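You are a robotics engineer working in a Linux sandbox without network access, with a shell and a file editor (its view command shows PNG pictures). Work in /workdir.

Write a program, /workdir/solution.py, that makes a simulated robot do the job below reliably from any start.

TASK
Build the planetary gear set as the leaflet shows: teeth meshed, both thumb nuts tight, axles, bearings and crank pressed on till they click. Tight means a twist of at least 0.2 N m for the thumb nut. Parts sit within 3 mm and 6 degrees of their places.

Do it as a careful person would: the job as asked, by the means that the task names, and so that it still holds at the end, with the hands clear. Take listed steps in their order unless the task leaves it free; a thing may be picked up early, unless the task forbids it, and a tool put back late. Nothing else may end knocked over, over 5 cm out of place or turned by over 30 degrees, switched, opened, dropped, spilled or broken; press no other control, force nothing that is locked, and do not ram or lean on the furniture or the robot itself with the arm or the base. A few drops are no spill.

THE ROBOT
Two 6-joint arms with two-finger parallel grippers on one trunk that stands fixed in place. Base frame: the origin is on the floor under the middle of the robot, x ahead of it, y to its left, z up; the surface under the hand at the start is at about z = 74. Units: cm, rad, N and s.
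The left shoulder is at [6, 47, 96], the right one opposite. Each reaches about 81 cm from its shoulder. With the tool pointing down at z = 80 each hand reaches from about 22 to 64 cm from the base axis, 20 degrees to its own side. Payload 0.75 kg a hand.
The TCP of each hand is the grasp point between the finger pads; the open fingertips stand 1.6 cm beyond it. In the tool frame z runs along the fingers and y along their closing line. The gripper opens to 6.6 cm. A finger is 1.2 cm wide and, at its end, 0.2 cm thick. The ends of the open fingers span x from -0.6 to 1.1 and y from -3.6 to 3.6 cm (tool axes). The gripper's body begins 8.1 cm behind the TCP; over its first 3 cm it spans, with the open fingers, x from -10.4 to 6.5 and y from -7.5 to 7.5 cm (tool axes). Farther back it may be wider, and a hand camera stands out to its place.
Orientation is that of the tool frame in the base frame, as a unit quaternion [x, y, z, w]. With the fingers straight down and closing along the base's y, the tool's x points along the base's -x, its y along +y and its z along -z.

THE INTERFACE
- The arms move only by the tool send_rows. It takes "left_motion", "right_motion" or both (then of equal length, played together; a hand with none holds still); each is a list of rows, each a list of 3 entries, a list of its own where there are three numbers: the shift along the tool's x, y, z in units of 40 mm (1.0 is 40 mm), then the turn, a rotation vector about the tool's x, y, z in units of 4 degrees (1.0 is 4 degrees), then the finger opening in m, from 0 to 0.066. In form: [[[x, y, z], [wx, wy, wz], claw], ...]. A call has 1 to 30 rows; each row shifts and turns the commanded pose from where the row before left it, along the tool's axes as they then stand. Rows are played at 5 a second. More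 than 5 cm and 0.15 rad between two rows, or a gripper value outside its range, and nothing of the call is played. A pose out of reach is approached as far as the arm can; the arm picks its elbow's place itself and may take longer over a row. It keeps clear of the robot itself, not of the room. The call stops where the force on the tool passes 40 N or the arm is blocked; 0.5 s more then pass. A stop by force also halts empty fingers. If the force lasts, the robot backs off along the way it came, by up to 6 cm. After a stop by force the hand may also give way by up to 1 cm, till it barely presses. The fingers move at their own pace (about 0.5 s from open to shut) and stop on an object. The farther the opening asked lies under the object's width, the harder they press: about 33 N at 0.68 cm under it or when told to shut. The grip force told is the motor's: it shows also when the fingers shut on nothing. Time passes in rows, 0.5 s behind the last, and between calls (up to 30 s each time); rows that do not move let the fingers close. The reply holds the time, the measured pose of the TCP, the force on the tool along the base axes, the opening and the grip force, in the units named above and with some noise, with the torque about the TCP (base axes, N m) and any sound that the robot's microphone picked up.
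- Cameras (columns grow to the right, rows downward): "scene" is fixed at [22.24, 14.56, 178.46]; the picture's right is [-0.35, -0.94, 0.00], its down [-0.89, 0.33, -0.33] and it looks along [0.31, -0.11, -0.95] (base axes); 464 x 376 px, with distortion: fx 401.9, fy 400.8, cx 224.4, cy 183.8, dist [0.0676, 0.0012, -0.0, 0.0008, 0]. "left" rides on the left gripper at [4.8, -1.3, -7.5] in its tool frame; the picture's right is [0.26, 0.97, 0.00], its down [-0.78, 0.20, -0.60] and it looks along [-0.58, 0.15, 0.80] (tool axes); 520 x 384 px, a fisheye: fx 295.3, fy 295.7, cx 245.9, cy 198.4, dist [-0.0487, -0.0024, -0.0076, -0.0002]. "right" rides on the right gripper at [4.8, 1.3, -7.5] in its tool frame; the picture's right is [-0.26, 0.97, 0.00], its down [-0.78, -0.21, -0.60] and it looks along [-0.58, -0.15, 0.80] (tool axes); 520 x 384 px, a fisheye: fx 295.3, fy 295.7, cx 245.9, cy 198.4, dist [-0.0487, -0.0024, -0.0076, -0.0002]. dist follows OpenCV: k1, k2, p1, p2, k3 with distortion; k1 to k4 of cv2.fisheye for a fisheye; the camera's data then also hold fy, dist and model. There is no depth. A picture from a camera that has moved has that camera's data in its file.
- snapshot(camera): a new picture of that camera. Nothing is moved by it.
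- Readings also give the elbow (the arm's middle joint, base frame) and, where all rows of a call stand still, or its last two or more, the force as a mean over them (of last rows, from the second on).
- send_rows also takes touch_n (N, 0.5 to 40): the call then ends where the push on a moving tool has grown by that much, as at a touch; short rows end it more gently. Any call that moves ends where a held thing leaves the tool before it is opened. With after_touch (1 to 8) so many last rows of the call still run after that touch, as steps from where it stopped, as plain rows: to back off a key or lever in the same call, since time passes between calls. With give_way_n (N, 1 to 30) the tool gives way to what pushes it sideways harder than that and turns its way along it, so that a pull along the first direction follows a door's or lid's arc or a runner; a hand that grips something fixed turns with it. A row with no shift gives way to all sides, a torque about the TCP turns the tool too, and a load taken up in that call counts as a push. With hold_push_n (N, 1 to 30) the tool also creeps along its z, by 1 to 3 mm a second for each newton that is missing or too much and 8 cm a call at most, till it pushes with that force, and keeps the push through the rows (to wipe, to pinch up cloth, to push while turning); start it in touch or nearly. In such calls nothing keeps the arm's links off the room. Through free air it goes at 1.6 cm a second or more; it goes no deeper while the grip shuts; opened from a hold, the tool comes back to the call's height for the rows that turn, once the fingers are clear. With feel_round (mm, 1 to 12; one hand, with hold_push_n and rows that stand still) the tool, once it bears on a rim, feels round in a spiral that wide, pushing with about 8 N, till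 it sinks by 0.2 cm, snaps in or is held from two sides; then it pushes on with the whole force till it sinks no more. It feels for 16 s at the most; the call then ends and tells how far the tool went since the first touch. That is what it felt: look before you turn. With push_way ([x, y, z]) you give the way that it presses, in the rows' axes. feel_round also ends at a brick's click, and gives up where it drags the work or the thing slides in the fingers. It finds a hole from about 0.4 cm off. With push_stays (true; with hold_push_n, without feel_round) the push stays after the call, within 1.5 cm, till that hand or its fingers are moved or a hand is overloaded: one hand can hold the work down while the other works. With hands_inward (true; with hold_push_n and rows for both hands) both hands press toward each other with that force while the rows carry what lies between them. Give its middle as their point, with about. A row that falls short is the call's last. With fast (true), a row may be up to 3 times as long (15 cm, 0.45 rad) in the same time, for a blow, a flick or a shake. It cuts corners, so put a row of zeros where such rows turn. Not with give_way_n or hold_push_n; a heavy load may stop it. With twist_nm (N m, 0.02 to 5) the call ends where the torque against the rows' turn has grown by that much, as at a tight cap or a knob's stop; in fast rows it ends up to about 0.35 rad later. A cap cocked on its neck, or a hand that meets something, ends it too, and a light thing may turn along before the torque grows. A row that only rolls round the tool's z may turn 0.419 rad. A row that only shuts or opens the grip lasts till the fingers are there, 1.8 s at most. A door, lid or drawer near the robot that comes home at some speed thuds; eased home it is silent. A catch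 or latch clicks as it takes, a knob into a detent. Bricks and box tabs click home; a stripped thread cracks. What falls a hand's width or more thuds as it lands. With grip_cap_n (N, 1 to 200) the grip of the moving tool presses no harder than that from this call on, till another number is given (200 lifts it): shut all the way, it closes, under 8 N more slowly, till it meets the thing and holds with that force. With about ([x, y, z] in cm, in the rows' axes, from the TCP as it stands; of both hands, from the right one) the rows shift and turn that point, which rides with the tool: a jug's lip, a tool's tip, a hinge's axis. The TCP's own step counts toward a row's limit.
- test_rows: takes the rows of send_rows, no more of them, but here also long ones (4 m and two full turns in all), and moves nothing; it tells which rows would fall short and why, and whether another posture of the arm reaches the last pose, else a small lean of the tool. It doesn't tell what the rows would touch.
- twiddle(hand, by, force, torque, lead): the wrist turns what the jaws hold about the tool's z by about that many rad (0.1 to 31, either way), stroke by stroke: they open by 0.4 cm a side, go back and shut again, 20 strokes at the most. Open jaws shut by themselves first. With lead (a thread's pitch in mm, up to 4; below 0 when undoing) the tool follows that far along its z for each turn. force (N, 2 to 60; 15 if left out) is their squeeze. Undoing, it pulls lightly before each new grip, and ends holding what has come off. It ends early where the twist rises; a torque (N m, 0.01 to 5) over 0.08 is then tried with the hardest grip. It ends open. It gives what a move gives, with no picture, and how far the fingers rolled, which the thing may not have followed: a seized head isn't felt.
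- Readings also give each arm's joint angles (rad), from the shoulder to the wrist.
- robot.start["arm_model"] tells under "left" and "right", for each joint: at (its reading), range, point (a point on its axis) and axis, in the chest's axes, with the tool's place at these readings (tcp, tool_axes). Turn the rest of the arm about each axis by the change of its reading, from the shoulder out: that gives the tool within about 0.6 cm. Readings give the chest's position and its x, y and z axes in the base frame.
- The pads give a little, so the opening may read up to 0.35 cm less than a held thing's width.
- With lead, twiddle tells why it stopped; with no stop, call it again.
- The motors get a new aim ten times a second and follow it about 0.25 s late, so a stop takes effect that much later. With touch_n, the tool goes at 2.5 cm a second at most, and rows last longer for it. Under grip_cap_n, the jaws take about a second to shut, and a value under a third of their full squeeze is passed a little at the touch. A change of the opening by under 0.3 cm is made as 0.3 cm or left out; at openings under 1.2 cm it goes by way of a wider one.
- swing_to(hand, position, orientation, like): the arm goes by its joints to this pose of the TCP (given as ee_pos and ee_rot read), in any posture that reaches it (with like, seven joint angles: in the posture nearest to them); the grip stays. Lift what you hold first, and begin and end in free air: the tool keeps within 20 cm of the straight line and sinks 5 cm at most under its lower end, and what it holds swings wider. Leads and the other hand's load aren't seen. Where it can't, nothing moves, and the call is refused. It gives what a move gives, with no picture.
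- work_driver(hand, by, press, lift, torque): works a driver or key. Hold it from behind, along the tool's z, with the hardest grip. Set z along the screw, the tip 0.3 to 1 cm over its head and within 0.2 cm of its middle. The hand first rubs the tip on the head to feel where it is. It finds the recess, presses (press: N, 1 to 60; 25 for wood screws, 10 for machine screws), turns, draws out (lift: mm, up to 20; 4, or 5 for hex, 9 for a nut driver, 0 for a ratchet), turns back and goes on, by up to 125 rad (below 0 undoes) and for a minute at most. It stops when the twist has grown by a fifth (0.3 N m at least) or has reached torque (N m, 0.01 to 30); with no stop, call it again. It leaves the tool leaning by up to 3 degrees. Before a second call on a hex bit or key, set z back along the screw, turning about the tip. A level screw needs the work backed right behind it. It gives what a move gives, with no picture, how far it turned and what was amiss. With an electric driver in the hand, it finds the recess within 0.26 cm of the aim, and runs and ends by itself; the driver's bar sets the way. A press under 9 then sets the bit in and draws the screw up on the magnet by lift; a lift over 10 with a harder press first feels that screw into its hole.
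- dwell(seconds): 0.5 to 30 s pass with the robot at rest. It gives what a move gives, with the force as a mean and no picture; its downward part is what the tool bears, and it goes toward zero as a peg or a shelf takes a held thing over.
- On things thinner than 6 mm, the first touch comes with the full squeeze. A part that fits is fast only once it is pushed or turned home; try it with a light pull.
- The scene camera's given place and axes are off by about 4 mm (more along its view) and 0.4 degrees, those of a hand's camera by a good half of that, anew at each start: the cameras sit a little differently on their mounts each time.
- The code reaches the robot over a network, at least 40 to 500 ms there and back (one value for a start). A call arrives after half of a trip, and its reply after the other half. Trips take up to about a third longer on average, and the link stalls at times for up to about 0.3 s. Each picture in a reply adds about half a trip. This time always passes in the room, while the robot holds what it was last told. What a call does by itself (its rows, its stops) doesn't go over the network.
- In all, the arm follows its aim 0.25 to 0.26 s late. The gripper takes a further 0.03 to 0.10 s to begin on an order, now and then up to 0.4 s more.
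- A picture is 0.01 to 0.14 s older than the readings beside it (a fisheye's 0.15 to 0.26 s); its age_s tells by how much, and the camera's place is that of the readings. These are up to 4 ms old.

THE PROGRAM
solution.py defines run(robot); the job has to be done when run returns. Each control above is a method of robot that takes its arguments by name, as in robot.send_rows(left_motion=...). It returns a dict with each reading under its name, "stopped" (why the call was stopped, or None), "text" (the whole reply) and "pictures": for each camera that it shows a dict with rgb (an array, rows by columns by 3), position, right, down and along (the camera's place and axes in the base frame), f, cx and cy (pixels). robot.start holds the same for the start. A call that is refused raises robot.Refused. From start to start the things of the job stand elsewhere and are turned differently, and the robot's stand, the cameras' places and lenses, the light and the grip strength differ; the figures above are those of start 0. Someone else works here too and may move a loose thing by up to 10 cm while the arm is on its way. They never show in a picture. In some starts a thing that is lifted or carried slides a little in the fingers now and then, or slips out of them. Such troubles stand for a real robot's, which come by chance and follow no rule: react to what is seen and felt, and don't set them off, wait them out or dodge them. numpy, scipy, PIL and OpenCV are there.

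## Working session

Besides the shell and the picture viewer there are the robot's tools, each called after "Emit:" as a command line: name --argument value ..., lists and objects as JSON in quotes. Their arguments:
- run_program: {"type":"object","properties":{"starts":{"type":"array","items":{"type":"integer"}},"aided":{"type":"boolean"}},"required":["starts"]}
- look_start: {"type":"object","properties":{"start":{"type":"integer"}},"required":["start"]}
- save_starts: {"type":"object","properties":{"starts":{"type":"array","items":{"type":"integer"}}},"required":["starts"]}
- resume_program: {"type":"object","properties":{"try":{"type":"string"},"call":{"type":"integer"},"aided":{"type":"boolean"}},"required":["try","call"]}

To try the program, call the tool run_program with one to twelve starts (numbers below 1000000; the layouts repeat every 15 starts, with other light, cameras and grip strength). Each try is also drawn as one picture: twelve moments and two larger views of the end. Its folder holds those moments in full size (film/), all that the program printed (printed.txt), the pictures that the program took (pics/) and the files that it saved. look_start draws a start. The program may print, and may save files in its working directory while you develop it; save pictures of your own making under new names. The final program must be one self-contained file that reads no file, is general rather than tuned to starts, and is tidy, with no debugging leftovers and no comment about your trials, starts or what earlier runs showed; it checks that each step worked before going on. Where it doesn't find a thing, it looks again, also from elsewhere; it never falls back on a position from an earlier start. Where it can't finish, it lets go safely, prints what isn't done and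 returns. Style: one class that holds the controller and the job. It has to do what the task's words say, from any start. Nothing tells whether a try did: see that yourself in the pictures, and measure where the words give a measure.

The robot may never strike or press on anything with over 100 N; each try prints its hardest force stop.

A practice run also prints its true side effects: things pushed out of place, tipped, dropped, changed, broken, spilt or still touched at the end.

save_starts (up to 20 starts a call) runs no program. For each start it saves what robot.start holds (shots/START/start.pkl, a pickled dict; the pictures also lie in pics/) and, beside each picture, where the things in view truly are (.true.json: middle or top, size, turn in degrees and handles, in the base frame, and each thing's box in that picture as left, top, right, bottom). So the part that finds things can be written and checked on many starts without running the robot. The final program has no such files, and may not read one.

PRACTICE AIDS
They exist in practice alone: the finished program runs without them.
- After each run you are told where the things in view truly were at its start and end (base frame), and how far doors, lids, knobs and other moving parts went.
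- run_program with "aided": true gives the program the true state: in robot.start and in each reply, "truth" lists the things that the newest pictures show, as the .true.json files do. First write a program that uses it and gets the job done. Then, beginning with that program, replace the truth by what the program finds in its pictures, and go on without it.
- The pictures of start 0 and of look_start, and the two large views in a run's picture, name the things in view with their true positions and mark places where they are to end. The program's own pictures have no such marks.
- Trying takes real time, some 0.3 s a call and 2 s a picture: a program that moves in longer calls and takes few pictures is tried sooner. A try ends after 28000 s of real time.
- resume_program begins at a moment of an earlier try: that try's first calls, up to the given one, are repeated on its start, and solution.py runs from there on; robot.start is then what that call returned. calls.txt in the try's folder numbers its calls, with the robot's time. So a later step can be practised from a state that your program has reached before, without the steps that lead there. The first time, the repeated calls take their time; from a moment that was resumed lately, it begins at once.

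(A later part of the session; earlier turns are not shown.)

```bash
cd /workdir && cat src/e_hand.py
```

```text
    # ------------------------------------------------------------ planning

    def best_pose(self, hand, part, held, frame, spread, yaws=None, top=SAFE):
        """The tool's pose that has a held part at a frame, turned by the best of the yaws, and its merit.

        The fingers need room to stand open by the spread, and the hand must be able to come down from the top.
        """
        points = hand_points(hand, min(GRIPS[part.kind][1] + spread, OPEN))
        others = [other for other in self.others(part) if apart(other.frame[:3, 3], frame[:3, 3]) < 22]
        sight = np.linspace(self.mount[hand][:3, 3] - UP, TIPS - 0.5 * UP, 16)
        best = None, -np.inf
        for yaw in yaws_of(part.kind) if yaws is None else yaws:
            tool = frame @ upright(0, 0, 0, yaw) @ inverse(held)
            askew = abs(wrap(np.arctan2(-tool[0, 1], tool[1, 1]) - bearing(hand, tool[:3, 3])))
            tilt = 180 - lean_of(tool)
            cost = 0.5 * askew ** 2 + 0.06 * tilt if askew < 2.0 and tilt < 66 else np.inf
            if 8 - cost > best[1]:
                lifted = raised(tool, max(top - apply(tool, TIPS)[2], 0))
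                cost += max(self.strain(hand, tool), self.strain(hand, lifted))
            if 8 - cost > best[1] and spread == TAKING:
                cost += 3 * max(0.5 - clearance(apply(tool, sight), others), 0)
            if 8 - cost > best[1]:
                merit = 10 * min(clearance(apply(tool, points), others), 0.8) - cost
                best = (tool, merit) if merit > best[1] else best
        return best

    def planned_pose(self, hand, part, *arguments):
        tool = self.best_pose(hand, part, *arguments)[0]
        if tool is None:
            raise Mishap(f"a place of the {part.kind} is out of reach")
        return tool

    def best_hold(self, hand, part, goal):
        """The hold that serves best both to take a part and to have it at a goal, and its merit."""
        middle = (lean_of(part.frame) + lean_of(goal)) / 2
        turning = middle > TOPPLED / 2
        best = None, -np.inf
        for tilt in np.outer(middle + np.arange(-10, 11, 5), [1, -1]).ravel() if turning else range(0, 41, 4):
            for held in holds_of(part.kind, np.radians(tilt), hand == "left"):
                if turning or 8 - 0.06 * tilt > best[1]:
                    merit = self.best_pose(hand, part, held, part.frame, TAKING)[1]
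                    merit = min(merit, self.best_pose(hand, part, held, goal, LEAVING)[1]) if merit > best[1] else merit
                    best = (held, merit) if merit > best[1] else best
        return best

    def two_holds(self, hands, part, place, goal):
        """The hold in which one hand puts a part where the other can take it to a goal, and the merit of both."""
        held, merit = self.best_hold(hands[0], part, place)
        origin, part.frame = part.frame, place
        merit = min(merit, self.best_hold(hands[1], part, goal)[1]) if held is not None else merit
        part.frame = origin
        return held, merit

    def passing_place(self, part, goal):
        """A free place on the table where the left hand can put a part and the right hand take it to a goal."""
        places = [upright(x, y) for x in np.arange(self.front + 3, 54, 1.5) for y in np.arange(-8, 14, 1.5)]
        places = [place for place in places if room(part.kind, place, self.others(part)) > 1.5]
        places.sort(key=lambda place: max(apart(place[:3, 3], shoulder) + 3 * MIRROR[hand]
                                          for hand, shoulder in SHOULDER.items()))
        return max([(None, None, 0.0)] + [(place, *self.two_holds(("left", "right"), part, place, goal))
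                                          for place in places[:24:3]], key=lambda option: option[2])

    def free_places(self, hand, part, ways=()):
        """Places on the table, the best first, that leave a part room beside the others and the plate's ways."""
        def worth(place):
            gaps = [plate_gap(way, new_part(part.kind, place)) - 1 for way in ways]
            least = min(room(part.kind, place, self.others(part)), 4.5, *gaps)
            return least - 0.03 * apart(place[:3, 3], part.frame[:3, 3])

        span = [other.frame[1, 3] for other in self.parts]
        xs, ys = np.arange(self.front + 3.5, 62), np.arange(min(span) - 2, max(span) + 2)
        places = [upright(x, y) for x in xs for y in ys if 36 < apart([x, y], SHOULDER[hand]) < UPRIGHT_REACH - 1]
        return sorted(places, key=worth, reverse=True)

    # ------------------------------------------------------------ handling

    def load(self, hand):
        return self.reply[hand + "_force"][2]

    def within_reach(self, hand, tool):
        """A pose, drawn toward the shoulder and set steeper as far as the arm needs it."""
        for _ in range(60):
            joints = self.joints_for(hand, tool)
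            if joints is None or joints[2] < 0.53:
                tool = shifted(tool, -0.3 * heading(bearing(hand, tool[:3, 3])))
            elif joints[4] < 0.2 or abs(joints[3]) > 1.7:
                tool = moved(tool, np.r_[np.zeros(3), 0.04 * np.cross(UP, tool[:3, 2])])
        return tool

    def rise(self, hand, height, pace=3.5):
        """Lifts the fingertips to a height, unless they are there."""
        for _ in range(2):
            lack = height - self.tips(hand)[2]
            if lack > 0.5:
                self.go(hand, self.within_reach(hand, raised(self.tool(hand), lack)), pace=pace)

    def travel(self, hand, goal, claw=None, height=SAFE):
        """Goes to a pose by way of a safe height, where the fingers take a new opening; the other hand makes way."""
        if self.working != hand:
            self.park()
        self.working, tool, level = hand, self.tool(hand), apply(goal, TIPS)[2]
        far = apart(tool[:3, 3], goal[:3, 3]) > 1.5 or np.linalg.norm(difference(goal, tool)[3:]) > 0.3
        self.rise(hand, height if far else min(height, level))
        self.true_up_aim(hand)
        self.claw[hand] = self.claw[hand] if claw is None else claw
        if far and height > level + 0.5:
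            self.go(hand, self.within_reach(hand, raised(goal, height - level)))
        self.go(hand, goal, pace=2.5)

    def park(self):
        if self.working:
            self.travel(self.working, hand_pose([32, -46 * MIRROR[self.working], 94], 0))
        self.working = None

    def come_down(self, hand, place, point=TIPS, within=0.1):
        """Brings a point of the tool down to a place, in steps that correct its way."""
        for _ in range(7):
            miss = place - apply(self.tool(hand), point)
            if miss[2] > -within and np.hypot(*miss[:2]) < 0.2:
                break
            self.nudge(hand, np.r_[miss[:2], min(miss[2] * (0.55 if miss[2] < -0.3 else 0.7), 0)], 0, point)

    def rub_in(self, hand, held, mouth, depth, force, wiggle, tries=16):
        """Lowers a held part into a mouth, and gives the depth reached.

        While the part bears on the rim, it is rubbed toward and round the middle; a touch well above soon ends it.
        """
        sag, free, rubs = self.sag[hand], self.load(hand), 0
        for _ in range(tries + 10):
            miss = difference(mouth, self.tool(hand) @ held)
            if miss[2] > depth or rubs > tries:
                break
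            load, side = self.load(hand) - free, miss[:2]
            rubs += 6 * (miss[2] < -0.5 and self.load(hand) > BEARING_ON)
            if load > 1.5 and miss[2] > -0.25:
                rubs += 1
                side = side + 0.018 * max(rubs - 4, 0) * heading(1.1 * rubs)[:2]
                side *= np.clip(np.linalg.norm(side), 0.1, 0.2) / (np.linalg.norm(side) + 1e-9)
            down = np.clip((force - load) / 15, 0, 0.25) if miss[2] > -0.45 or load > force else -0.55 * miss[2]
            self.nudge(hand, np.r_[side, -down], np.clip(miss[5], -0.05, 0.05), held[:3, 3], wiggle)
            miss = -difference(mouth, self.tool(hand) @ held)
            self.trace("rub", 10 * miss[:3] @ rot_z(bearing(hand, mouth[:3, 3])), np.degrees(miss[3:]), self.reply[hand + "_force"])
        self.sag[hand] = sag
        return difference(mouth, self.tool(hand) @ held)[2]

    def slide_down(self, hand, point, height, wiggle):
        """Runs a part that is on its way in down to a height, working it loose where it sticks; gives the rest."""
        line, tries = self.tool(hand), 0
        start = apply(line, point)[2]
        while tries < 5:
            now = apply(self.tool(hand), point)[2]
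            if now > height + 0.3 and self.load(hand) < BEARING_ON:
                self.go(hand, raised(line, max(now - 1.2, height + 0.05) - start), pace=0.4, free=False)
            else:
                self.push(hand, 3 + tries, point, wiggle * (1 + 0.5 * tries))
            after = apply(self.tool(hand), point)[2]
            self.trace("slide", 10 * (apply(self.tool(hand), point) - np.r_[apply(line, point)[:2], height]), self.reply[hand + "_force"])
            tries += after > now - 0.05
            if after < height + (0.35 if tries else 0.12):
                break
        return after - height

    def press_home(self, hand, most, point=TIPS):
        """Presses harder and harder till there is a click, or the force has passed its most."""
        for force in range(8, 70, 6):
            if not self.clicks_due or self.reply["stopped"] or (force > 8 and self.load(hand) > most):
                break
            self.push(hand, force, point)
            self.trace("press", force, apply(self.tool(hand), point)[2], self.reply[hand + "_force"], self.clicks_due)
        self.push(hand, 0, point)

    def insist(self, there, part):
        if not there:
            part.lost = True
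            raise Mishap(f"the {part.kind} isn't where it was")

    def grasp(self, hand, part, held):
        """Looks at a part from above and from near, and grips it; notes how it sits in the fingers."""
        width, standing = GRIPS[part.kind][1], lean_of(part.frame) < 4
        for far in (True, False):
            frame = levelled(part.frame) if standing else part.frame
            tool = self.planned_pose(hand, part, held, frame, TAKING)
            above = max(TABLE + 9 - apply(tool, TIPS)[2], 5) if far else 1.2
            tool = shifted(tool, above * (UP - 0.7 * far * tool[:3, 2] * [1, 1, 0]))
            self.travel(hand, self.within_reach(hand, tool), OPEN if far else min(width + TAKING, OPEN))
            view = self.look(hand)
            if part.strayed:
                self.insist(self.spot(view, part, 0.3, 8, 0.15, 0.005 if standing else 0.06, 0.4), part)
            else:
                self.insist(self.spot(view, part, 1.0 if far else 0.4, 24 if far else 8), part)
        frame = nearest_turn(part, self.tool(hand) @ held, standing)
        self.come_down(hand, apply(frame @ inverse(held), TIPS))
        self.grip(hand, 0)
        self.trace("gripped", part.kind, 10 * (apply(frame @ inverse(held), TIPS) - self.tips(hand)), self.opening(hand), 180 - lean_of(held))
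        if abs(self.opening(hand) - width + 0.15) > 0.35:
            self.grip(hand, width + TAKING)
            self.insist(False, part)
        part.held = inverse(self.tool(hand)) @ part.frame
        part.held[1, 3] = held[1, 3]
        for axis in (2, 0) if part.kind == "bridge" else (2,):
            along = part.held[:3, axis]
            part.held[:3, :3] = turn(np.cross(along, along * [1, 0, 1])) @ part.held[:3, :3]
        self.carried, part.seated = part, False

    def take(self, hand, part, held):
        if held is None:
            raise RuntimeError(f"the {part.kind} is out of reach")
        self.grasp(hand, part, held)
        self.go(hand, raised(self.tool(hand), 2.5), pace=0.6, free=False)

    def release(self, hand, part):
        part.frame, self.carried = self.tool(hand) @ part.held, None
        self.grip(hand, GRIPS[part.kind][1] + LEAVING)
        self.go(hand, raised(self.tool(hand), max(SHAPES[part.kind]["height"] - GRIPS[part.kind][0] + 1.2, 2.5)),
                pace=0.8, free=False)

    def set_down(self, hand, part, frame):
        """Puts a held part on the table."""
        tool = self.planned_pose(hand, part, part.held, frame, LEAVING)
        self.travel(hand, raised(tool, 1.0))
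        self.come_down(hand, apply(tool, TIPS) + 0.05 * UP)
        self.push(hand, 2.5)
        self.release(hand, part)
        part.frame = resting(part.kind, levelled(part.frame) if lean_of(frame) < 4 else part.frame)

    def draw_nearer(self, hand, part):
        """Hooks the fingertips into the bridge's pocket and draws it toward the shoulder, into the hand's reach."""
        def hook(tips):
            tools = [hand_pose(tips, azimuth, tilt) for tilt in np.radians(np.arange(48, 9, -2))]
            return min(tools, key=lambda tool: 0.05 * (180 - lean_of(tool)) + self.strain(hand, tool))

        start = part.frame[:3, 3]
        azimuth = bearing(hand, start)
        way = max(apart(start, SHOULDER[hand]) - 52, 4)
        shifts = [-way * heading(azimuth + turned) for turned in (0, -0.25, 0.25, -0.5, 0.5)]
        shift = max(shifts, key=lambda shift: min(2, *(room(part.kind, shifted(part.frame, share * shift),
                                                            self.others(part)) for share in (0.25, 0.5, 0.75, 1))))
        for above, slack, search in ((6.5, 1.0, 24), (2.0, 0.4, 8)):
            tool = shifted(hook(part.frame[:3, 3] + 0.5 * UP), above * UP - 0.5 * (above - 2) * heading(azimuth))
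            self.travel(hand, self.within_reach(hand, tool), OPEN)
            self.insist(self.spot(self.look(hand), part, slack, search), part)
        self.grip(hand, 0)
        self.come_down(hand, part.frame[:3, 3] + 0.75 * UP + 0.25 * heading(azimuth))
        self.trace("hook", self.tips(hand) - part.frame[:3, 3], self.reply[hand + "_force"])
        low = np.r_[self.tips(hand)[:2], TABLE + 0.7]
        for share in (0.1, 0.25, 0.5, 0.75, 1.0):
            self.go(hand, hook(low + share * shift), pace=0.8)
            self.trace("draw", self.tips(hand), self.reply[hand + "_force"])
        self.go(hand, raised(self.tool(hand), 3), pace=1)
        part.frame = shifted(part.frame, shift * (1 - 0.5 / way))
```

```bash
cd /workdir && cat src/d_control.py
```

```text
class GearSetBuilder:
    """The controller of both arms and the job."""

    def __init__(self, robot):
        self.robot = robot
        self.reply = robot.start
        self.aim = {hand: self.reading(hand) for hand in SHOULDER}
        self.claw = {hand: OPEN for hand in SHOULDER}
        self.lead = {hand: np.zeros(6) for hand in SHOULDER}
        self.sag = {hand: np.array([0, -0.009, 0, 0, 0, 0]) for hand in SHOULDER}
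        self.given_mount = {hand: inverse(self.reading(hand)) @ camera_pose(robot.start["pictures"][hand])
                            for hand in SHOULDER}
        self.mount = dict(self.given_mount)
        self.joint_error = {hand: np.zeros(6) for hand in SHOULDER}
        self.place_error = {hand: np.zeros(3) for hand in SHOULDER}
        self.wood = {}
        self.clicks_due = 0
        self.scene_error = np.zeros(3)
        self.front = None
        self.parts = []
        self.plate = None
        self.working = None
        self.carried = None

    # ------------------------------------------------------------ moving

    def reading(self, hand):
        """The tool's pose as the motors tell it."""
        return pose(self.reply[hand + "_ee_pos"], Rotation.from_quat(self.reply[hand + "_ee_rot"]).as_matrix())

    def motor_joints(self, hand, reading):
        joints = arm_joints(hand, reading)
        return np.array(self.reply[hand + "_joint angles"])[[0, 1, 3, 4, 5, 6]] if joints is None else joints

    def corrected(self, hand, reading):
        """Where the tool truly is at a reading."""
        joints = self.motor_joints(hand, reading) + self.joint_error[hand]
        return shifted(arm_pose(hand, joints), self.place_error[hand])

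    def tool(self, hand):
        return self.corrected(hand, self.reading(hand))

    def tips(self, hand):
        return apply(self.tool(hand), TIPS)

    def opening(self, hand):
        return self.reply[hand + "_gripper_width"]

    def joints_for(self, hand, tool):
        """What the motors read when the tool truly has that pose, or None."""
        joints = arm_joints(hand, shifted(tool, -self.place_error[hand]))
        return None if joints is None else joints - self.joint_error[hand]

    def strain(self, hand, tool):
        return strain_of(self.joints_for(hand, tool))

    def joints(self, hand):
        return self.motor_joints(hand, self.reading(hand))

    def note(self, hand, reply, aim=None):
        """Takes in a reply; without an aim, the commanded pose is now the measured one.

        A part that is heard to pop off has to click home once more.
        """
        self.reply, heard = reply, str(reply.get("heard", ""))
        self.clicks_due = max(self.clicks_due + heard.count("pop") - heard.count("snap") - heard.count("click"), 0)
        self.aim[hand] = self.reading(hand) if aim is None else aim
        if aim is None:
            self.lead[hand] = np.clip(-self.sag[hand], -DEAD_BAND, DEAD_BAND)
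            self.trace("STOPPED", reply["stopped"])
        if self.carried and self.opening(self.working) < 0.4 * GRIPS[self.carried.kind][1]:
            part, self.carried = self.carried, None
            part.frame, part.lost = self.tool(hand) @ part.held, True
            raise Mishap(f"the {part.kind} slipped out of the fingers")
        return reply

    def play(self, hand, aims, rest=0, **options):
        """Sends the commanded pose through a list of poses, with still rows after them."""
        aims = [step for start, end in zip([self.aim[hand], *aims], aims) for step in bridged(start, end)]
        aims += [aims[-1] if aims else self.aim[hand]] * rest
        for first in range(0, len(aims), 30):
            rows, last = [], self.aim[hand]
            for aim in aims[first:first + 30]:
                step = inverse(last) @ aim
                rows.append([np.round(step[:3, 3] / 4, 7).tolist(),
                             np.round(np.degrees(turn_vector(step[:3, :3])) / 4, 7).tolist(), self.claw[hand] / 100])
                last = aim
            reply = self.robot.send_rows(**{hand + "_motion": rows}, **options)
            astray = reply["stopped"] or "out of reach" in reply["text"]
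            self.note(hand, reply, None if astray else last)
            if astray:
                break
        return self.reply

    def drive(self, hand, path, rest=0, free=True, load=0.0, **options):
        """Takes the joints along a path, commanding each ahead of it by its sag and its friction.

        A move in free air shows the sag anew; load is a further offset at the path's end.
        """
        aims, last = [], self.joints(hand)
        whole = np.abs(np.diff([last, *path], axis=0)).sum(axis=0)
        for count, joints in enumerate(path, 1):
            pull = np.clip((joints - last) / np.minimum(0.002, whole / len(path) + 1e-9), -1, 1)
            behind = np.maximum(0.85 * DEAD_BAND - np.sign(pull) * self.lead[hand], 0)
            self.lead[hand] = self.lead[hand] + pull * behind
            command = joints + self.sag[hand] + self.lead[hand] + load * count / len(path)
            aims.append(arm_pose(hand, command))
            last = joints
        reply = self.play(hand, aims, rest, **options)
        if free and not reply["stopped"]:
            self.sag[hand] = command - self.lead[hand] - self.joints(hand)
        return reply

    def go(self, hand, goal, pace=3.5, **options):
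        """Moves the tool straight to a pose, by pace cm a row at the most."""
        start, now, end = self.tool(hand), self.joints(hand), self.joints_for(hand, goal)
        if end is None or abs(end[3]) > 2 or end[4] < 0.08:
            raise Mishap("a pose is out of reach")
        rows = 1.5 * max(np.linalg.norm(goal[:3, 3] - start[:3, 3]) / pace, np.abs(end - now).max() / 0.11,
                         np.linalg.norm(difference(goal, start)[3:]) / 0.1)
        ways = np.linspace(0, 1, int(np.ceil(max(rows, 1))) + 1)[1:]
        path = []
        for way in ways ** 2 * (3 - 2 * ways):
            between = now + way * (end - now)
            axes = arm_pose(hand, between + self.joint_error[hand])[:3, :3]
            joints = self.joints_for(hand, pose(start[:3, 3] + way * (goal[:3, 3] - start[:3, 3]), axes))
            path.append(between if joints is None else joints)
        path = np.array(path)
        still = np.abs(path - now).max(axis=0) < 0.003
        path[:, still] = now[still]
        return self.drive(hand, path, **options)

    def jacobian(self, hand, point):
        """How a point of the tool moves (cm per rad) and the tool turns with each joint."""
        joints = self.joints(hand) + self.joint_error[hand]
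        here = arm_pose(hand, joints) @ pose(point)
        return np.stack([difference(arm_pose(hand, joints + 1e-5 * unit) @ pose(point), here) / 1e-5
                         for unit in np.eye(6)], axis=1)

    def nudge(self, hand, shift, yaw, point=TIPS, wiggle=0.02):
        """Moves a point of the tool a short way with the fewest joints, rolling to and fro to keep them loose."""
        slopes, step = self.jacobian(hand, point), np.zeros(6)
        step[FINE_JOINTS] = np.linalg.solve(slopes[np.ix_([0, 1, 2, 5], FINE_JOINTS)], np.r_[shift, yaw])
        slight = np.abs(step) * np.linalg.norm(slopes[:3], axis=0) < 0.025
        slight[1] |= abs(shift[2]) < 0.1
        slight[5] = False
        step[slight & (step * self.lead[hand] < 0)] = 0
        path = self.joints(hand) + np.outer([0.3, 0.6, 0.85, 1.0], step)
        path[:, 5] += wiggle * np.array([1, 0, -1, 0])
        return self.drive(hand, path)

    def push(self, hand, force, point=TIPS, wiggle=0.0):
        """Presses a point of the tool straight down on what it touches; gives the point's height."""
        torque = -force * self.jacobian(hand, point)[2] / 100
        self.lead[hand] = np.clip(torque / 1.5, -1, 1) * 0.85 * DEAD_BAND
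        before = self.motor_joints(hand, self.aim[hand])
        command = self.joints(hand) + self.sag[hand] + self.lead[hand] + torque / STIFFNESS
        path = before + np.outer([0.35, 0.7, 1, 1, 1, 1], command - before)
        path[:, 5] += wiggle * np.array([0.5, 1, 0, -1, -0.5, 0])
        self.play(hand, [arm_pose(hand, joints) for joints in path])
        return apply(self.tool(hand), point)[2]

    def true_up_aim(self, hand):
        """Sag doesn't turn the tool about the vertical; what seems so is an error that a stop has left in the aim."""
        error = self.jacobian(hand, TIPS)[5] @ self.sag[hand]
        if abs(error) > 0.02:
            before = self.motor_joints(hand, self.aim[hand])
            self.aim[hand] = moved(self.aim[hand], np.r_[np.zeros(5), -error])
            self.sag[hand] = self.sag[hand] + self.motor_joints(hand, self.aim[hand]) - before
            self.trace("trued", hand, 1000 * error, 1000 * self.sag[hand])

    def roll(self, hand, angle, pace=0.4, **options):
        """Turns the tool about its own axis, by pace rad a row at the most."""
        angles = np.linspace(0, angle, int(abs(angle) / pace) + 2)[1:]
        return self.play(hand, [self.aim[hand] @ upright(0, 0, 0, part) for part in angles], **options)

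    def grip(self, hand, opening, **options):
        self.claw[hand] = float(np.clip(opening, 0, OPEN))
        self.play(hand, [], rest=1, **options)
        return self.opening(hand)

    # ------------------------------------------------------------ looking

    def look(self, camera):
        """A new view; that of a hand knows the tool's pose and leaves out its own fingers."""
        if camera != "scene":
            self.play(camera, [], rest=1)
        picture = self.robot.snapshot(camera=camera)["pictures"][camera]
        if camera == "scene":
            view = make_view(picture, shifted(camera_pose(picture), self.scene_error))
        else:
            reading = camera_pose(picture) @ inverse(self.given_mount[camera])
            tool = self.corrected(camera, reading)
            view = make_view(picture, tool @ self.mount[camera])
            view.update(reading=reading, tool=tool, rim=view["blind"])
            view["blind"] = view["rim"] | paint_fingers(view, self.mount[camera], self.opening(camera))
            if self.carried:
                self.carried.frame = tool @ self.carried.held
        if self.wood.get(camera) is None:
            self.wood[camera] = wood_colour(view)
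        if self.wood[camera] is not None:
            view["wood"] = self.wood[camera]
        return view

    def outlook(self, hand, place, height, turned=0.0, tilt=0, back=0.0):
        """The most upright pose within reach, with the fingertips at a height, whose camera faces a place."""
        azimuth, above = bearing(hand, place) + turned, height - place[2]
        tools = [hand_pose(place + above * UP - (above * np.tan(lean + 0.35) + back) * heading(azimuth), azimuth, lean)
                 for lean in np.radians(np.arange(tilt, 52, 3))]
        return self.within_reach(hand, min(tools, key=lambda tool: max(self.strain(hand, tool), 0.8)))

    def form_of(self, kind, frame):
        """The shape by which a part is told at a frame; bare steel looks different lying, and over the plate."""
        over_plate = self.plate is not None and np.all(np.abs(self.on_plate(frame)[:2, 3]) < PLATE_CORNERS[0])
        return SHAPES.get("lying " * int(lean_of(frame) > TOPPLED) + "set " * int(over_plate) + kind, SHAPES[kind])

    def hidden(self, view, part):
        """The pixels where other parts may stand before a part."""
        mask = np.zeros_like(view["blind"])
        eye = view["eye"][:3, 3]
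        for other in self.parts:
            before = np.linalg.norm(other.frame[:3, 3] - eye) < np.linalg.norm(part.frame[:3, 3] - eye)
            same = other.kind == part.kind and apart(other.frame[:3, 3], part.frame[:3, 3]) < 2.5
            if (before and not same and not other.lost and other.kind not in ("plate", "rack")
                    and other.frame[2, 3] + SHAPES[other.kind]["height"] > part.frame[2, 3] + 0.2):
                paint(view, SHAPES[other.kind], other.frame, mask)
        return mask

    def spot(self, view, part, slack, search=0, rise=0.1, lean=0.005, share=0.55, least=12):
        """Fits a part to a view, trying every phase of its teeth; tells whether enough of its edges show."""
        pitch = TOOTH_PITCH.get(part.kind, 0)
        spin = 0.1 * slack if part.kind in ("plate", "bridge") else pitch + EXACT
        doubt = part_doubt(part.frame, slack, rise, lean, spin)
        blind = self.hidden(view, part)
        form = self.form_of(part.kind, part.frame)
        fits = [fit_part(view, form, part.frame @ upright(0, 0, 0, pitch * k / 4), doubt, search, blind)
                for k in range(4 if pitch else 1)]
        frame, found, count, _ = max(fits, key=lambda fit: fit[1])
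        self.trace("spot", part.kind, found, count, 10 * difference(frame, part.frame)[:3], np.degrees(difference(frame, part.frame)[3:]))
        if found > share and count >= least:
            part.frame = frame
        return found > share and count >= least

    def spot_held(self, view, part):
        """Fits a held part to a view of its hand, both as it was taken and as if it had slid down in the fingers."""
        form, axes = SHAPES.get("held " + part.kind, SHAPES[part.kind]), block_diag(*[view["tool"][:3, :3]] * 2)
        spin = np.r_[np.zeros(3), part.frame[:3, 2]] * (0.1 if part.kind in TOOTH_PITCH else 0.007)
        doubt = axes @ np.diag(np.square([0.07, 0.07, 0.15, 0.02, 0.02, EXACT])) @ axes.T + np.outer(spin, spin)
        fits = [fit_part(view, form, raised(part.frame, -slide), doubt) for slide in np.arange(0, 1.3, 0.25)]
        self.trace("held", part.kind, *[word for fit in (fits[0], max(fits, key=lambda fit: fit[1])) for word in (fit[1], fit[2], 10 * difference(fit[0], part.frame)[:3] @ axes[:3, :3], np.degrees(difference(fit[0], part.frame)[3:] @ axes[:3, :3]))])
        frame, share, count, _ = max(fits, key=lambda fit: fit[1] + 0.15 * (fit is fits[0]))
        if share > 0.55 and count >= 12 and part.kind != "axle":
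            part.frame, part.held = frame, inverse(view["tool"]) @ frame

    def assembly(self):
        """The (shape, frame) pairs that are fast on the plate, and those that lie on it with some play."""
        axles = [part.frame[:3, 3] for part in self.parts if part.built and part.kind == "axle"]
        holes = [(circle(0.4, *hole[:2], 14), PLATE_TOP, "dark") for hole in AXLES
                 if all(apart(axle, apply(self.plate.frame, hole)) > 1 for axle in axles)]
        fast = [(dict(SHAPES["plate"], marks=holes), self.plate.frame)]
        fast += [(SHAPES["post"], self.plate.frame @ pose(post)) for post in POSTS]
        loose = []
        for part in self.parts:
            if part.built:
                form = SHAPES.get("set " + part.kind, SHAPES[part.kind])
                (loose if part.kind in PLAYING else fast).append((form, part.frame))
                if part.kind == "sun":
                    fast.append((SHAPES["shaft"], part.frame))
        return fast, loose

    def on_plate(self, frame):
        return inverse(self.plate.frame) @ frame

    def put_plate(self, frame):
        """Notes a new frame of the plate, and with it of all that sits on it."""
        for part in self.parts:
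            if part.seated:
                part.frame = frame @ self.on_plate(part.frame)
        self.plate.frame = frame

    def spot_plate(self, view, doubt=PLATE_DOUBT, search=8, least=0.5):
        """Fits the plate and what is fast on it to a view; gives the doubt that is left, or None."""
        blind = np.zeros_like(view["blind"])
        for part in self.parts:
            if part is not self.plate and part.kind != "rack" and not part.built:
                paint(view, SHAPES[part.kind], part.frame, blind)
        edges = joint_outline(view, *self.assembly(), self.plate.frame)
        frame, share, count, left = fit_edges(view, lambda _: edges, self.plate.frame, doubt, search, blind)
        self.trace("spot", "plate", share, count, 10 * difference(frame, self.plate.frame)[:3], np.degrees(difference(frame, self.plate.frame)[3:]), 10 * np.sqrt(np.diag(left))[:3])
        self.debug = edges, blind, left
        if share < least or count < 25:
            return None
        self.put_plate(frame)
        return left

    def trace_plate(self, view):
        """Finds the plate in a view though it was turned or moved; tells whether it did."""
        last = self.plate.frame
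        seen = [upright(*frame[:3, 3], yaw_of(last) + wrap(yaw_of(frame) - yaw_of(last), np.pi))
                for frame, likeness in sightings(view, "plate")[:1] if likeness > 0.2]
        for turned in (0, 0.12, -0.12, 0.24, -0.24, 0.36, -0.36):
            for guess in [last, *seen]:
                self.put_plate(guess @ upright(0, 0, 0, turned))
                if self.spot_plate(view, np.diag(np.square([1.5, 1.5, 0.15, 0.01, 0.01, 0.1])), 40, 0.62) is not None:
                    return True
        self.put_plate(last)
        return False

    def measure_plate(self, view, doubt=PLATE_DOUBT):
        """Fits the plate to a view; gives the doubt that is left."""
        left = self.spot_plate(view, doubt)
        if left is None:
            left = self.spot_plate(view, 16 * doubt, 30, 0.6)
        self.insist(left is not None, self.plate)
        return left

    def level_plate(self):
        self.put_plate(upright(*self.plate.frame[:2, 3], TABLE, yaw_of(self.plate.frame)))

    # ------------------------------------------------------------ setting up

    def find_fingers(self, hand):
        """Takes the camera's true place on the hand from where it shows the open fingers against the table."""
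        points, tangents = finger_outline(hand)
        colours = np.full(len(points), "dark", object)
        for x, y in ((46, 50), (42, 35), (50, 42), (42, 20)):
            self.travel(hand, hand_pose([x, -y * MIRROR[hand], 92], 0))
            view = self.look(hand)
            view.update(eye=self.given_mount[hand], blind=view["rim"])
            frame, share, _, _ = fit_edges(view, lambda _: (points, tangents, colours), np.eye(4),
                                           np.diag(np.square([0.4] * 3 + [EXACT] * 3)), search=20)
            self.trace("spot", "fingers", share, 10 * frame[:3, 3])
            if share > 0.75:
                self.mount[hand] = inverse(frame) @ self.given_mount[hand]
                return
        raise RuntimeError(f"the {hand} camera doesn't show its own fingers")

    def fit_joints(self, sights):
        """Fits the errors of the joints' readings to sights (hand, reading, plate in the tool frame, weights).

        Gives the misfit that is left, in standard deviations.
        """
        def misses(x):
            errors = dict(zip(SHOULDER, x[3:].reshape(2, 9)))
            out = [error / [.02, .02, .02, .06, .04, .08, .3, .3, .4] for error in errors.values()]
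            for hand, reading, seen, weights in sights:
                tool = shifted(arm_pose(hand, self.motor_joints(hand, reading) + errors[hand][:6]), errors[hand][6:])
                out.append(weights @ difference(tool @ seen, upright(x[0], x[1], TABLE, x[2])))
            return np.concatenate(out)

        start = np.r_[self.plate.frame[:2, 3], yaw_of(self.plate.frame), np.zeros(18)]
        fit = least_squares(misses, start, loss="soft_l1", f_scale=2)
        for hand, error in zip(SHOULDER, fit.x[3:].reshape(2, 9)):
            self.joint_error[hand], self.place_error[hand] = error[:6], error[6:]
        self.plate.frame = upright(fit.x[0], fit.x[1], TABLE, fit.x[2])
        self.trace("joints", np.sqrt(np.mean(fit.fun[18:] ** 2)), 1000 * fit.x[3:9], 10 * fit.x[9:12], 1000 * fit.x[12:18], 10 * fit.x[18:])
        return np.sqrt(np.mean(fit.fun[18:] ** 2))

    def calibrate(self):
        """Learns the arms' errors from views of the plate in various postures; tells whether the views agree."""
        wide = np.diag(np.square([1.5, 1.5, 1.5, 0.08, 0.08, 0.1]))
        play = np.diag(np.square([0.07] * 3 + [0.004] * 3))
        stands = [(92, 0, 0, 0), (88, 0.5, 0, 2), (88, -0.5, 0, 2), (87, 0, 25, -3), (87, 0, 0, 6),
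                  (96, 0.25, 10, 0), (96, -0.25, 10, 0), (90, 0, 15, 3)]
        sights = []
        for hand in SHOULDER:
            count = 0
            for stand in stands:
                self.travel(hand, self.outlook(hand, self.plate.frame[:3, 3], *stand))
                view = self.look(hand)
                left = self.spot_plate(view, wide, 20 if count > 1 else 48)
                if left is not None:
                    weights = np.linalg.inv(np.linalg.cholesky(left + play))
                    sights.append((hand, view["reading"], inverse(view["tool"]) @ self.plate.frame, weights))
                    misfit = self.fit_joints(sights)
                    count += 1
                if count == 5:
                    break
            if count < 3:
                return False
        return misfit < 1.5

    def loose(self, kind):
        return [part for part in self.parts if part.kind == kind and not part.built]

    def others(self, part):
        return [other for other in self.parts if other is not part]

    def sighted(self, view, kind):
        """The frames at which a view shows loose parts of a kind; a hand's view must show their edges too."""
        taken = [part for part in self.parts if (part.kind != kind or part.built) and not part.lost
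                 and not (kind == "sun" and part.kind in ("rack", "axle", "bearing"))]
        for frame, likeness in sightings(view, kind, TABLE + (RACK[kind][0][2] if kind in RACK else 0)):
            sure = likeness > 0.45
            if likeness > 0.3 and "tool" in view:
                trial = new_part(kind, frame)
                sure = self.spot(view, trial, 0.5, 5, share=0.7, least=40)
                frame = upright(*trial.frame[:2, 3], frame[2, 3], yaw_of(trial.frame))
            if sure and room(kind, frame, taken) > -0.6:
                yield frame

    def take_stock(self, view):
        """Brings the places of the loose parts up to date with a view."""
        for kind, count in KIT.items():
            missing = count - sum(part.kind == kind for part in self.parts)
            parts = [part for part in self.loose(kind) if part.lost or ("tool" in view and part is not self.plate)]
            if not (missing or parts) or ("tool" not in view and SHAPES[kind]["radius"] < 1.8):
                continue
            known = np.array([part.frame[:3, 3] for part in self.loose(kind)]).reshape(-1, 3)
            for frame in sorted(self.sighted(view, kind), key=lambda frame: apart(frame[:3, 3], known).min(initial=99)):
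                near = [part for part in self.loose(kind) if apart(part.frame[:3, 3], frame[:3, 3]) < 2.5]
                if not near and missing:
                    self.parts.append(new_part(kind, frame))
                    missing -= 1
                    continue
                gone = [part for part in parts if part.lost or count == 1]
                fitting = [part for part in parts if any(part is one for one in near or gone)]
                if fitting:
                    part = min(fitting, key=lambda part: apart(part.frame[:3, 3], frame[:3, 3]))
                    self.trace("stock", kind, 10 * (frame[:2, 3] - part.frame[:2, 3]))
                    part.frame, part.lost = frame, False
                    parts = [other for other in parts if other is not part]
        self.plate = next(iter(self.loose("plate")), None)

    def search(self, hands, done, least=0):
        """Takes stock from one outlook after another, at least so many a hand, till done() holds."""
        for hand in hands:
            for count, (x, y) in enumerate(OUTLOOKS):
                if count >= least and done():
                    break
                self.travel(hand, self.outlook(hand, np.array([x, -y * MIRROR[hand], TABLE]), 95))
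                self.take_stock(self.look(hand))
        return done()

    def unseen(self, kinds=KIT):
        return [kind for kind in kinds if len(self.loose(kind)) < KIT[kind]]

    def find_rack(self):
        """Finds the rack with the axles and the bearings round the sun gear that stands in it."""
        hand, sun = "right", self.loose("sun")[0]
        for aside, turned in ((-3, 0), (0, 0.35), (3, 0), (-3, -0.35)):
            self.travel(hand, self.outlook(hand, sun.frame[:3, 3] + [2, aside, 0], 91, turned))
            view = self.look(hand)
            self.take_stock(view)
            rack = rack_frame(view, sun.frame)
            if rack is not None:
                parts = [new_part(kind, rack @ pose(at)) for kind in ("axle", "bearing") for at in RACK[kind]]
                if all(self.spot(view, part, 0.5, 6) for part in parts if part.kind == "bearing"):
                    self.parts += [new_part("rack", rack), *parts]
                    return
        raise RuntimeError("the axles and the bearings are nowhere to be seen")

    def set_up(self):
        """Finds all parts and learns the errors of the arms and the cameras."""
        scenes = [self.look("scene")]
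        for hand in SHOULDER:
            self.find_fingers(hand)
        self.park()
        scenes.append(self.look("scene"))
        self.take_stock(scenes[-1])
        for _ in range(3):
            if not self.search(SHOULDER, lambda: self.plate is not None):
                raise RuntimeError("the base plate is nowhere to be seen")
            before = self.plate.frame[:3, 3]
            if self.calibrate():
                break
            self.park()
            self.parts = []
            self.take_stock(self.look("scene"))
        else:
            raise RuntimeError("the hands' cameras don't show the base plate well")
        self.scene_error = self.plate.frame[:3, 3] - before
        for part in self.others(self.plate):
            part.frame = shifted(part.frame, self.scene_error)
        self.front = max(table_front(view) for view in scenes)[1] + self.scene_error[0]
        self.search(["right"], lambda: not self.unseen(SMALL), least=4)
        self.search(["left"], lambda: not self.unseen(["ring", "bridge", "planet"]), least=3)
        if not self.search(SHOULDER, lambda: not self.unseen()):
            raise RuntimeError("not to be seen: " + ", ".join(self.unseen()))
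        self.find_rack()
```

```bash
cd /workdir && cat src/b_shapes.py
```

```text
# ---------------------------------------------------------------- the parts

def circle(radius, x=0.0, y=0.0, count=36):
    angle = np.arange(count) * 2 * np.pi / count
    return np.c_[x + radius * np.cos(angle), y + radius * np.sin(angle)]


def polygon(corners, spacing):
    corners = np.asarray(corners, float)
    sides = zip(corners, np.roll(corners, -1, axis=0))
    return np.vstack([np.linspace(a, b, max(1, round(np.linalg.norm(b - a) / spacing)), endpoint=False)
                      for a, b in sides])


def rectangle(half_x, half_y, spacing):
    return polygon([[half_x, half_y], [-half_x, half_y], [-half_x, -half_y], [half_x, -half_y]], spacing)


def toothed(count, flank, spacing):
    """A gear's outline with a tooth on the x axis; flank lists (radius, half width) from root to tip."""
    flank = np.asarray(flank, float)
    tooth = np.vstack([flank * [1, -1], flank[::-1]])
    return polygon(np.vstack([tooth @ rot_z(2 * np.pi * k / count)[:2, :2].T for k in range(count)]), spacing)


def shape(colour, solids, marks=()):
    """A part as the cameras see it, standing on z = 0.

    Solids are prisms (outlines, bottom, top) of one colour. Marks are level outlines
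    (points, height, colour) with that colour on their left.
    """
    return {"colour": colour, "solids": solids, "marks": list(marks),
            "radius": max(np.linalg.norm(lines[0], axis=1).max() for lines, _, _ in solids),
            "height": max(top for _, _, top in solids)}


PLATE_TOP = 1.8
POST_TOP = 7.8
THREAD_END = 6.2
SHAFT_TOP = 8.7
# The foot of the crank's peg in the crank's frame.
PEG = np.array([1.8, 0.0, 1.6])
# How far the plate may seem to have moved between two looks (a covariance).
PLATE_DOUBT = np.diag(np.square([0.3, 0.3, 0.15, 0.01, 0.01, 0.02]))
PLATE_CORNERS = np.array([[9.8, 7.2], [-9.8, 7.2], [-9.8, -7.2], [9.8, -7.2]])
# The plate follows a post that is pulled as a trailer of this length does.
TRAIL = 24.0
POSTS = np.array([[8.0, 0.0, 0.0], [-8.0, 0.0, 0.0]])
AXLES = np.array([[3.6, 0.0, 0.0], [-3.6, 0.0, 0.0], [0.0, 3.6, 0.0], [0.0, -3.6, 0.0]])
# The leaflet's steps: each part, where its foot sits on the plate, and the height at which it starts onto that seat.
STEPS = [("bearing", 1.2 * UP, PLATE_TOP), *[("axle", at + 0.6 * UP, PLATE_TOP) for at in AXLES],
         ("ring", PLATE_TOP * UP, PLATE_TOP), *[("planet", at + 1.9 * UP, 4.8) for at in AXLES],
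         ("sun", 1.3 * UP, 1.9), *[("sleeve", at + PLATE_TOP * UP, POST_TOP) for at in POSTS],
         ("bridge", 5.2 * UP, POST_TOP), ("bearing", 5.6 * UP, SHAFT_TOP),
         *[("nut", at + THREAD_END * UP, POST_TOP) for at in POSTS], ("collar", 6.3 * UP, SHAFT_TOP),
         ("crank", 7.5 * UP, SHAFT_TOP), ("knob", 9.1 * UP, 9.9)]
# The parts that click home.
PRESSED = ("bearing", "axle", "crank", "knob")
# The fingertips' opening and the face's height for pressing on a part; through a planet, its axle is pressed.
FACES = {"bearing": (1.35, 0.7), "axle": (0.0, 1.32), "planet": (1.2, 2.6), "crank": (0.0, 1.6), "knob": (0.0, 2.8)}
# The ring's shift toward an axle that leaves a planet too little room.
CRAMPED = 0.14
# How far above its seat a part may seem to stand that is home, or only needs to be pressed or screwed home.
HOME = 0.35
PLAY = {"bearing": 0.8, "axle": 0.9, "crank": 0.9, "knob": 0.8, "nut": 1.2, "sun": 0.15}
# How far above its seat a nut starts onto its thread, and how far it sinks for each rad.
THREAD, LEAD = 0.75, 0.125 / (2 * np.pi)
# The twist (N m), beyond the wrist's own friction, at which a nut is safely tighter than asked.
TIGHT = 0.3
# The parts that are told by their colour, the large ones first; axles and bearings are found by their rack.
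KIT = {"plate": 1, "ring": 1, "bridge": 1, "sun": 1, "crank": 1, "planet": 4, "knob": 1, "collar": 1, "nut": 2,
       "sleeve": 2}
# The parts that are put aside when they come nearer than CLEAR to the plate's way.
SMALL = ("crank", "knob", "collar", "nut", "sleeve")
CLEAR = 1.6
# Where the parts stand in their rack, whose x runs along the row of axles.
RACK = {"axle": [[x, 0.0, 0.2] for x in (6.3, 2.1, -2.1, -6.3)], "sun": [[-4.8, -4.6, 0.8]],
        "bearing": [[1.2, -4.6, 2.2], [6.2, -4.6, 2.2]]}
# How far above its foot each part is taken, and its width there.
GRIPS = {"bearing": (0.4, 2.2), "axle": (1.9, 0.8), "ring": (0.5, 1.3), "planet": (1.7, 1.8), "sun": (2.25, 1.8),
         "sleeve": (1.9, 1.8), "bridge": (0.35, 3.2), "nut": (0.55, 2.75), "collar": (0.45, 1.55),
         "crank": (0.55, 5.25), "knob": (1.7, 1.5), "post": (3.3, 0.8)}
# Where in the tool frame a nut's foot is held for screwing, so that the fingertips stay clear of the bridge.
NUT_FOOT = (TIPS[2] + 0.6) * UP
TOOTH_PITCH = {"ring": np.pi / 18, "planet": np.pi / 6, "sun": np.pi / 6, "nut": np.pi / 5}
# The parts that keep some play on the plate, so that they can't tell where it is.
PLAYING = ("ring", "planet", "sun", "nut", "knob")
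# The angles (degrees) by which a part's axis may lean where it has come to rest, besides upright.
LEANS = {"axle": (95,), "sleeve": (90,), "knob": (90,), "collar": (90,), "nut": (90, 180), "bearing": (25, 90),
         "planet": (126,), "sun": (32, 106), "crank": (30, 55)}
# The room that a part takes up, as rounded blocks: x, y, half length, half width, rounding, top.
BULKS = {"plate": [(0, 0, 9.8, 7.2, 0, PLATE_TOP), (8, 0, 0, 0, 0.4, POST_TOP), (-8, 0, 0, 0, 0.4, POST_TOP)],
         "bridge": [(0, 0, 9.4, 1.6, 0, 1.0)], "rack": [(0, -2.3, 8.5, 4.5, 0, 1.4)],
         "axle": [(0, 0, 0, 0, 0.65, 1.45), (0, 0, 0, 0, 0.4, 4.2)],
         "planet": [(0, 0, 0, 0, 2.0, 1.1), (0, 0, 0, 0, 0.9, 2.6)],
         "sun": [(0, 0, 0, 0, 2.0, 1.9), (0, 0, 0, 0, 0.9, 2.9), (0, 0, 0, 0, 0.4, 7.4)]}
PINION = toothed(12, [[1.44, .21], [1.8, .14], [2.0, .04]], 0.16)
SUN_BODY = [([PINION], 1.0, 1.9), ([circle(0.9)], 1.9, 2.9)]
SEAL = [(circle(0.94), 0.7, "dark"), (circle(0.6, count=20)[::-1], 0.7, "dark")]
AXLE_CORE = [([circle(0.37, count=16)], 0.05, 4.15), ([circle(0.62, count=24)], 1.2, 1.32)]
SHAPES = {
    "plate": shape("grey", [([rectangle(9.8, 7.2, 0.45)], 0.4, PLATE_TOP)]),
    "post": shape("any", [([circle(0.4, count=16)], PLATE_TOP, POST_TOP - 0.1)]),
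    "shaft": shape("any", [([circle(0.4, count=16)], 2.9, 7.3)]),
    "bearing": shape(None, [([circle(1.1)], 0, 0.7)], SEAL),
    "axle": shape(None, [([circle(0.4, count=16)], 0, 4.2), ([circle(0.65, count=24)], 1.2, 1.32)],
                  [(circle(0.65, count=24), 1.32, "steel"), (circle(0.39, count=16), 4.12, "steel")]),
    "set axle": shape(None, [([circle(0.4, count=16)], 0, 4.2), ([circle(0.65, count=24)], 1.2, 1.32)],
                      [(circle(0.65, count=24), 1.32, "any"), (circle(0.37, count=16), 4.16, "any")]),
    "lying axle": shape("steel", AXLE_CORE),
    "lying set axle": shape("white", AXLE_CORE),
    "held axle": shape("any", [([circle(0.4, count=24)], 0.05, 1.5), ([circle(0.65, count=32)], 1.2, 1.32)],
                       [(circle(0.33, count=16), 4.2, "any")]),
    "ring": shape("blue", [([circle(6.6, count=120), toothed(36, [[5.72, .27], [5.2, .03]], 0.3)[::-1]], 0, 1.4)]),
    "planet": shape("yellow", [([PINION], 0, 1.1), ([circle(0.89)], 1.1, 2.6)],
                    [(circle(0.42, count=20), 2.6, "dark")]),
    "sun": shape("red", SUN_BODY),
    "set sun": shape("red", SUN_BODY, [(circle(0.37, count=16), 7.35, "any")]),
    "sleeve": shape("white", [([circle(0.9)], 0.08, 3.36)], [(circle(0.44, count=20), 3.36, "dark")]),
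    "bridge": shape("orange", [([rectangle(9.4, 1.6, 0.4)], 0, 1.0)],
                    [(circle(0.445, x, 0, 14), 1.0, "dark") for x, _, _ in POSTS]),
    "nut": shape("dark", [([circle(np.tile([1.41, 1.36, 1.32, 1.32, 1.36], 10), count=50)], 0.5, 1.4)],
                 [(circle(0.63, count=20)[::-1], 1.35, "dark")]),
    "collar": shape("green", [([circle(0.78)], 0, 1.05)], [(circle(0.42, count=20), 1.05, "dark")]),
    "crank": shape("green", [([circle(2.61, count=60)], 0.3, 1.6)]),
    "knob": shape("purple", [([circle(0.7)], 0.05, 1.3), ([circle(0.77)], 1.3, 2.55), ([circle(0.6)], 2.55, 2.8)]),
}


def new_part(kind, frame):
    return SimpleNamespace(kind=kind, frame=frame, held=None,
                           seated=False, built=False, lost=False, strayed=False, fast=False)


def blocks_of(part):
    rows = BULKS.get(part.kind) or [(0, 0, 0, 0, SHAPES[part.kind]["radius"], SHAPES[part.kind]["height"])]
    return [(inverse(part.frame @ upright(x, y, top)), [half_x, half_y], rounding)
            for x, y, half_x, half_y, rounding, top in rows]


def clearance(points, parts):
    """How far points stay from the table and from parts; a gap above them counts fourfold."""
    least = 4 * (points[:, 2].min() - TABLE)
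    for part in parts:
        for to_top, half, rounding in blocks_of(part):
            local = apply(to_top, points)
            beside = np.linalg.norm(np.maximum(np.abs(local[:, :2]) - half, 0), axis=1) - rounding
            least = min(least, np.maximum(beside, 4 * local[:, 2]).min())
    return least


def room(kind, frame, parts):
    """How far a part's outline at a frame stays from those of other parts."""
    line = SHAPES[kind]["solids"][0][0][0]
    points = apply(frame, np.c_[np.vstack([line, 0.5 * line, [[0, 0]]]), np.zeros(2 * len(line) + 1)])
    return min([99.0] + [np.linalg.norm(np.maximum(np.abs(apply(to_top, points)[:, :2]) - half, 0), axis=1).min()
                         - rounding for part in parts for to_top, half, rounding in blocks_of(part)[:1]])


def outline_on_table(part):
    """Points round the room that a part takes up, and how far it reaches beyond them."""
    to_top, half, rounding = blocks_of(part)[0]
    line = rectangle(*half, 2.0) if any(half) else np.zeros((1, 2))
    return apply(inverse(to_top), np.c_[line, np.zeros(len(line))])[:, :2], rounding


def plate_points(states, points):
    """Where points of the plate are at each of its states (x, y, yaw), all as complex numbers."""
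    return (states[..., :1] + 1j * states[..., 1:2]) + np.exp(1j * states[..., 2:]) * (points[:, 0] + 1j * points[:, 1])


def plate_gap(states, part):
    """How far the plate stays from a part, over the states along the second last axis."""
    points, rounding = outline_on_table(part)
    local = (points @ [1, 1j] - (states[..., :1] + 1j * states[..., 1:2])) * np.exp(-1j * states[..., 2:])
    beyond = np.abs([local.real, local.imag]).T - PLATE_CORNERS[0]
    gaps = np.linalg.norm(np.maximum(beyond, 0), axis=-1) + np.minimum(beyond.max(axis=-1), 0)
    return gaps.T.min(axis=(-1, -2)) - rounding


def pulled(states, side, goal):
    """The plate's states on its way while the post on one side (1 or -1) is pulled straight to a goal."""
    arm = side * POSTS[0, 0]
    yaw = states[:, 2]
    post = states[:, 0] + 1j * states[:, 1] + arm * np.exp(1j * yaw)
    step, way = (goal - post) / 6, []
    for _ in range(6):
        post, yaw = post + step, yaw + side * (step * np.exp(-1j * yaw)).imag / TRAIL
        middle = post - arm * np.exp(1j * yaw)
        way.append(np.c_[middle.real, middle.imag, yaw])
    return np.stack(way, axis=1)


def holds_of(kind, tilt, off_middle):
    """The ways to hold a part with the fingers at a tilt to its axis, as its pose in the tool frame."""
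    spots, height = [(0, 0)], GRIPS[kind][0] + 0.3 * abs(np.sin(tilt))
    if kind == "ring":
        spots = [(0, 5.9), (0, -5.9)]
    elif kind == "post":
        spots = [(1.6 * np.sin(tilt), 0)]
    elif kind == "bridge" and off_middle:
        spots = [(x, 0) for x in (0, 3, -3)]
    elif abs(tilt) > np.radians(41):
        spots = [(min(0.2 * GRIPS[kind][1], 0.4) * np.sin(tilt), 0)]
    elif kind == "nut":
        spots = [(-TIPS[0], 0)]
    return [inverse(hand_pose([x, y, height], 0, tilt)) for x, y in spots]


def nearest_turn(part, frame, standing):
    """A part's frame, turned about its own axis as near to another frame as leaves it the same to the fingers."""
    own = levelled(part.frame) if standing else part.frame
    yaw = yaw_of(inverse(own) @ frame)
    return own @ upright(0, 0, 0, yaw - wrap(yaw, np.pi) if part.kind == "bridge" else yaw)


def surface_of(kind):
    """The corners of a part's solids."""
    return np.vstack([np.c_[lines[0], np.full(len(lines[0]), z)]
                      for lines, *ends in SHAPES[kind]["solids"] for z in ends])


def attitudes(kind):
    """The axes with which a part may come to rest."""
    if kind == "bridge":
        return [rot_z(yaw) for yaw in np.radians(np.arange(0, 180, 4))]
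    phases = [rot_z(TOOTH_PITCH[kind] * k / 3) for k in range(3)] if kind in TOOTH_PITCH else [np.eye(3)]
    return phases + [rot_z(yaw) @ rot_y(np.radians(lean)) for lean in LEANS.get(kind, ())
                     for yaw in np.radians(np.arange(0, 360 if lean < 180 else 36, 12))]


def ground(places, parts):
    """The height of what a thing would lie on at each of the places."""
    heights = np.full(len(places), TABLE)
    for part in parts:
        for to_top, half, rounding in blocks_of(part):
            local = apply(to_top, np.c_[places, np.zeros(len(places))])
            inside = np.linalg.norm(np.maximum(np.abs(local[:, :2]) - half, 0), axis=1) <= rounding
            if max(*half, rounding) > 1.5:
                heights[inside] = np.maximum(heights[inside], inverse(to_top)[2, 3])
    return heights


def resting(kind, frame):
    """A part's frame, lowered or raised till the part touches the table."""
    if lean_of(frame) < 4:
        return raised(frame, TABLE - frame[2, 3])
    return raised(frame, TABLE - apply(frame, surface_of(kind))[:, 2].min())


def yaws_of(kind):
    """The turns about its axis that leave a part the same to the fingers."""
    return [0, np.pi] if kind == "bridge" else np.radians(np.arange(0, 360, 10))


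def finger_sections(opening, side):
    """The corners of one finger's cross-sections from its end to its root, in the tool frame."""
    sections = [(0.0, -0.2, 0.82, 0.1), (2.5, -1.1, 1.3, 1.35), (5.0, -2.1, 2.0, 2.55), (5.8, -2.4, 2.85, 2.85),
                (6.6, -2.7, 3.1, 3.0), (7.5, -2.6, 2.6, 3.0), (9.3, -2.1, 2.1, 3.0)]
    return np.array([[[x, side * (opening / 2 + y), 1.6 - depth]
                      for x, y in ((back, .1 * depth), (front, .1 * depth), (front, outer), (back, outer))]
                     for depth, back, front, outer in sections])


def hand_points(hand, opening):
    """Points all over the fingers, the gripper's body and its camera, in the tool frame."""
    points = []
    for side in (1, -1):
        sections = finger_sections(opening, side)
        rings = np.concatenate([np.linspace(sections, np.roll(sections, 1, axis=1), 4, endpoint=False)[k]
                                for k in range(4)], axis=1)
        points.append(np.linspace(rings[:-1], rings[1:], 3, endpoint=False).reshape(-1, 3))
    points.append([[x, y, -7.8] for x in (-2.5, 0, 2.5) for y in np.arange(-7.5, 7.6, 1.5)])
    points.append([[x, 1.3 * MIRROR[hand] + y, z] for x, z in ((4, -8), (5, -7.4), (6.4, -8.6)) for y in (-1, 0, 1)])
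    points.append([[x, y, -10.5] for x in (-5, -8, -10.5) for y in (-2.5, 0, 2.5)])
    return np.vstack(points)


def finger_outline(hand):
    """Points and tangents on the edges of the open fingers' ends, in the tool frame."""
    points, tangents = [], []
    for side in (1, -1):
        near = side == MIRROR[hand]
        back, front = np.array([-0.2, -0.008, 1.616]), np.array([0.82, -0.008, 1.616])
        edges = [([1.18, 1.09, -0.384], front + [0, 0.136 * near, 0], 12), (front, back, 7),
                 (back, [-1.275, 0.294, -1.384], 14)]
        for start, end, count in edges:
            line = (np.linspace(start, end, count + 4)[2:-2] + [0, OPEN / 2, 0]) * [1, side, 1]
            points.append(line)
            tangents.append(np.tile(side * (line[1] - line[0]), (count, 1)))
    return np.vstack(points), np.vstack(tangents)
```

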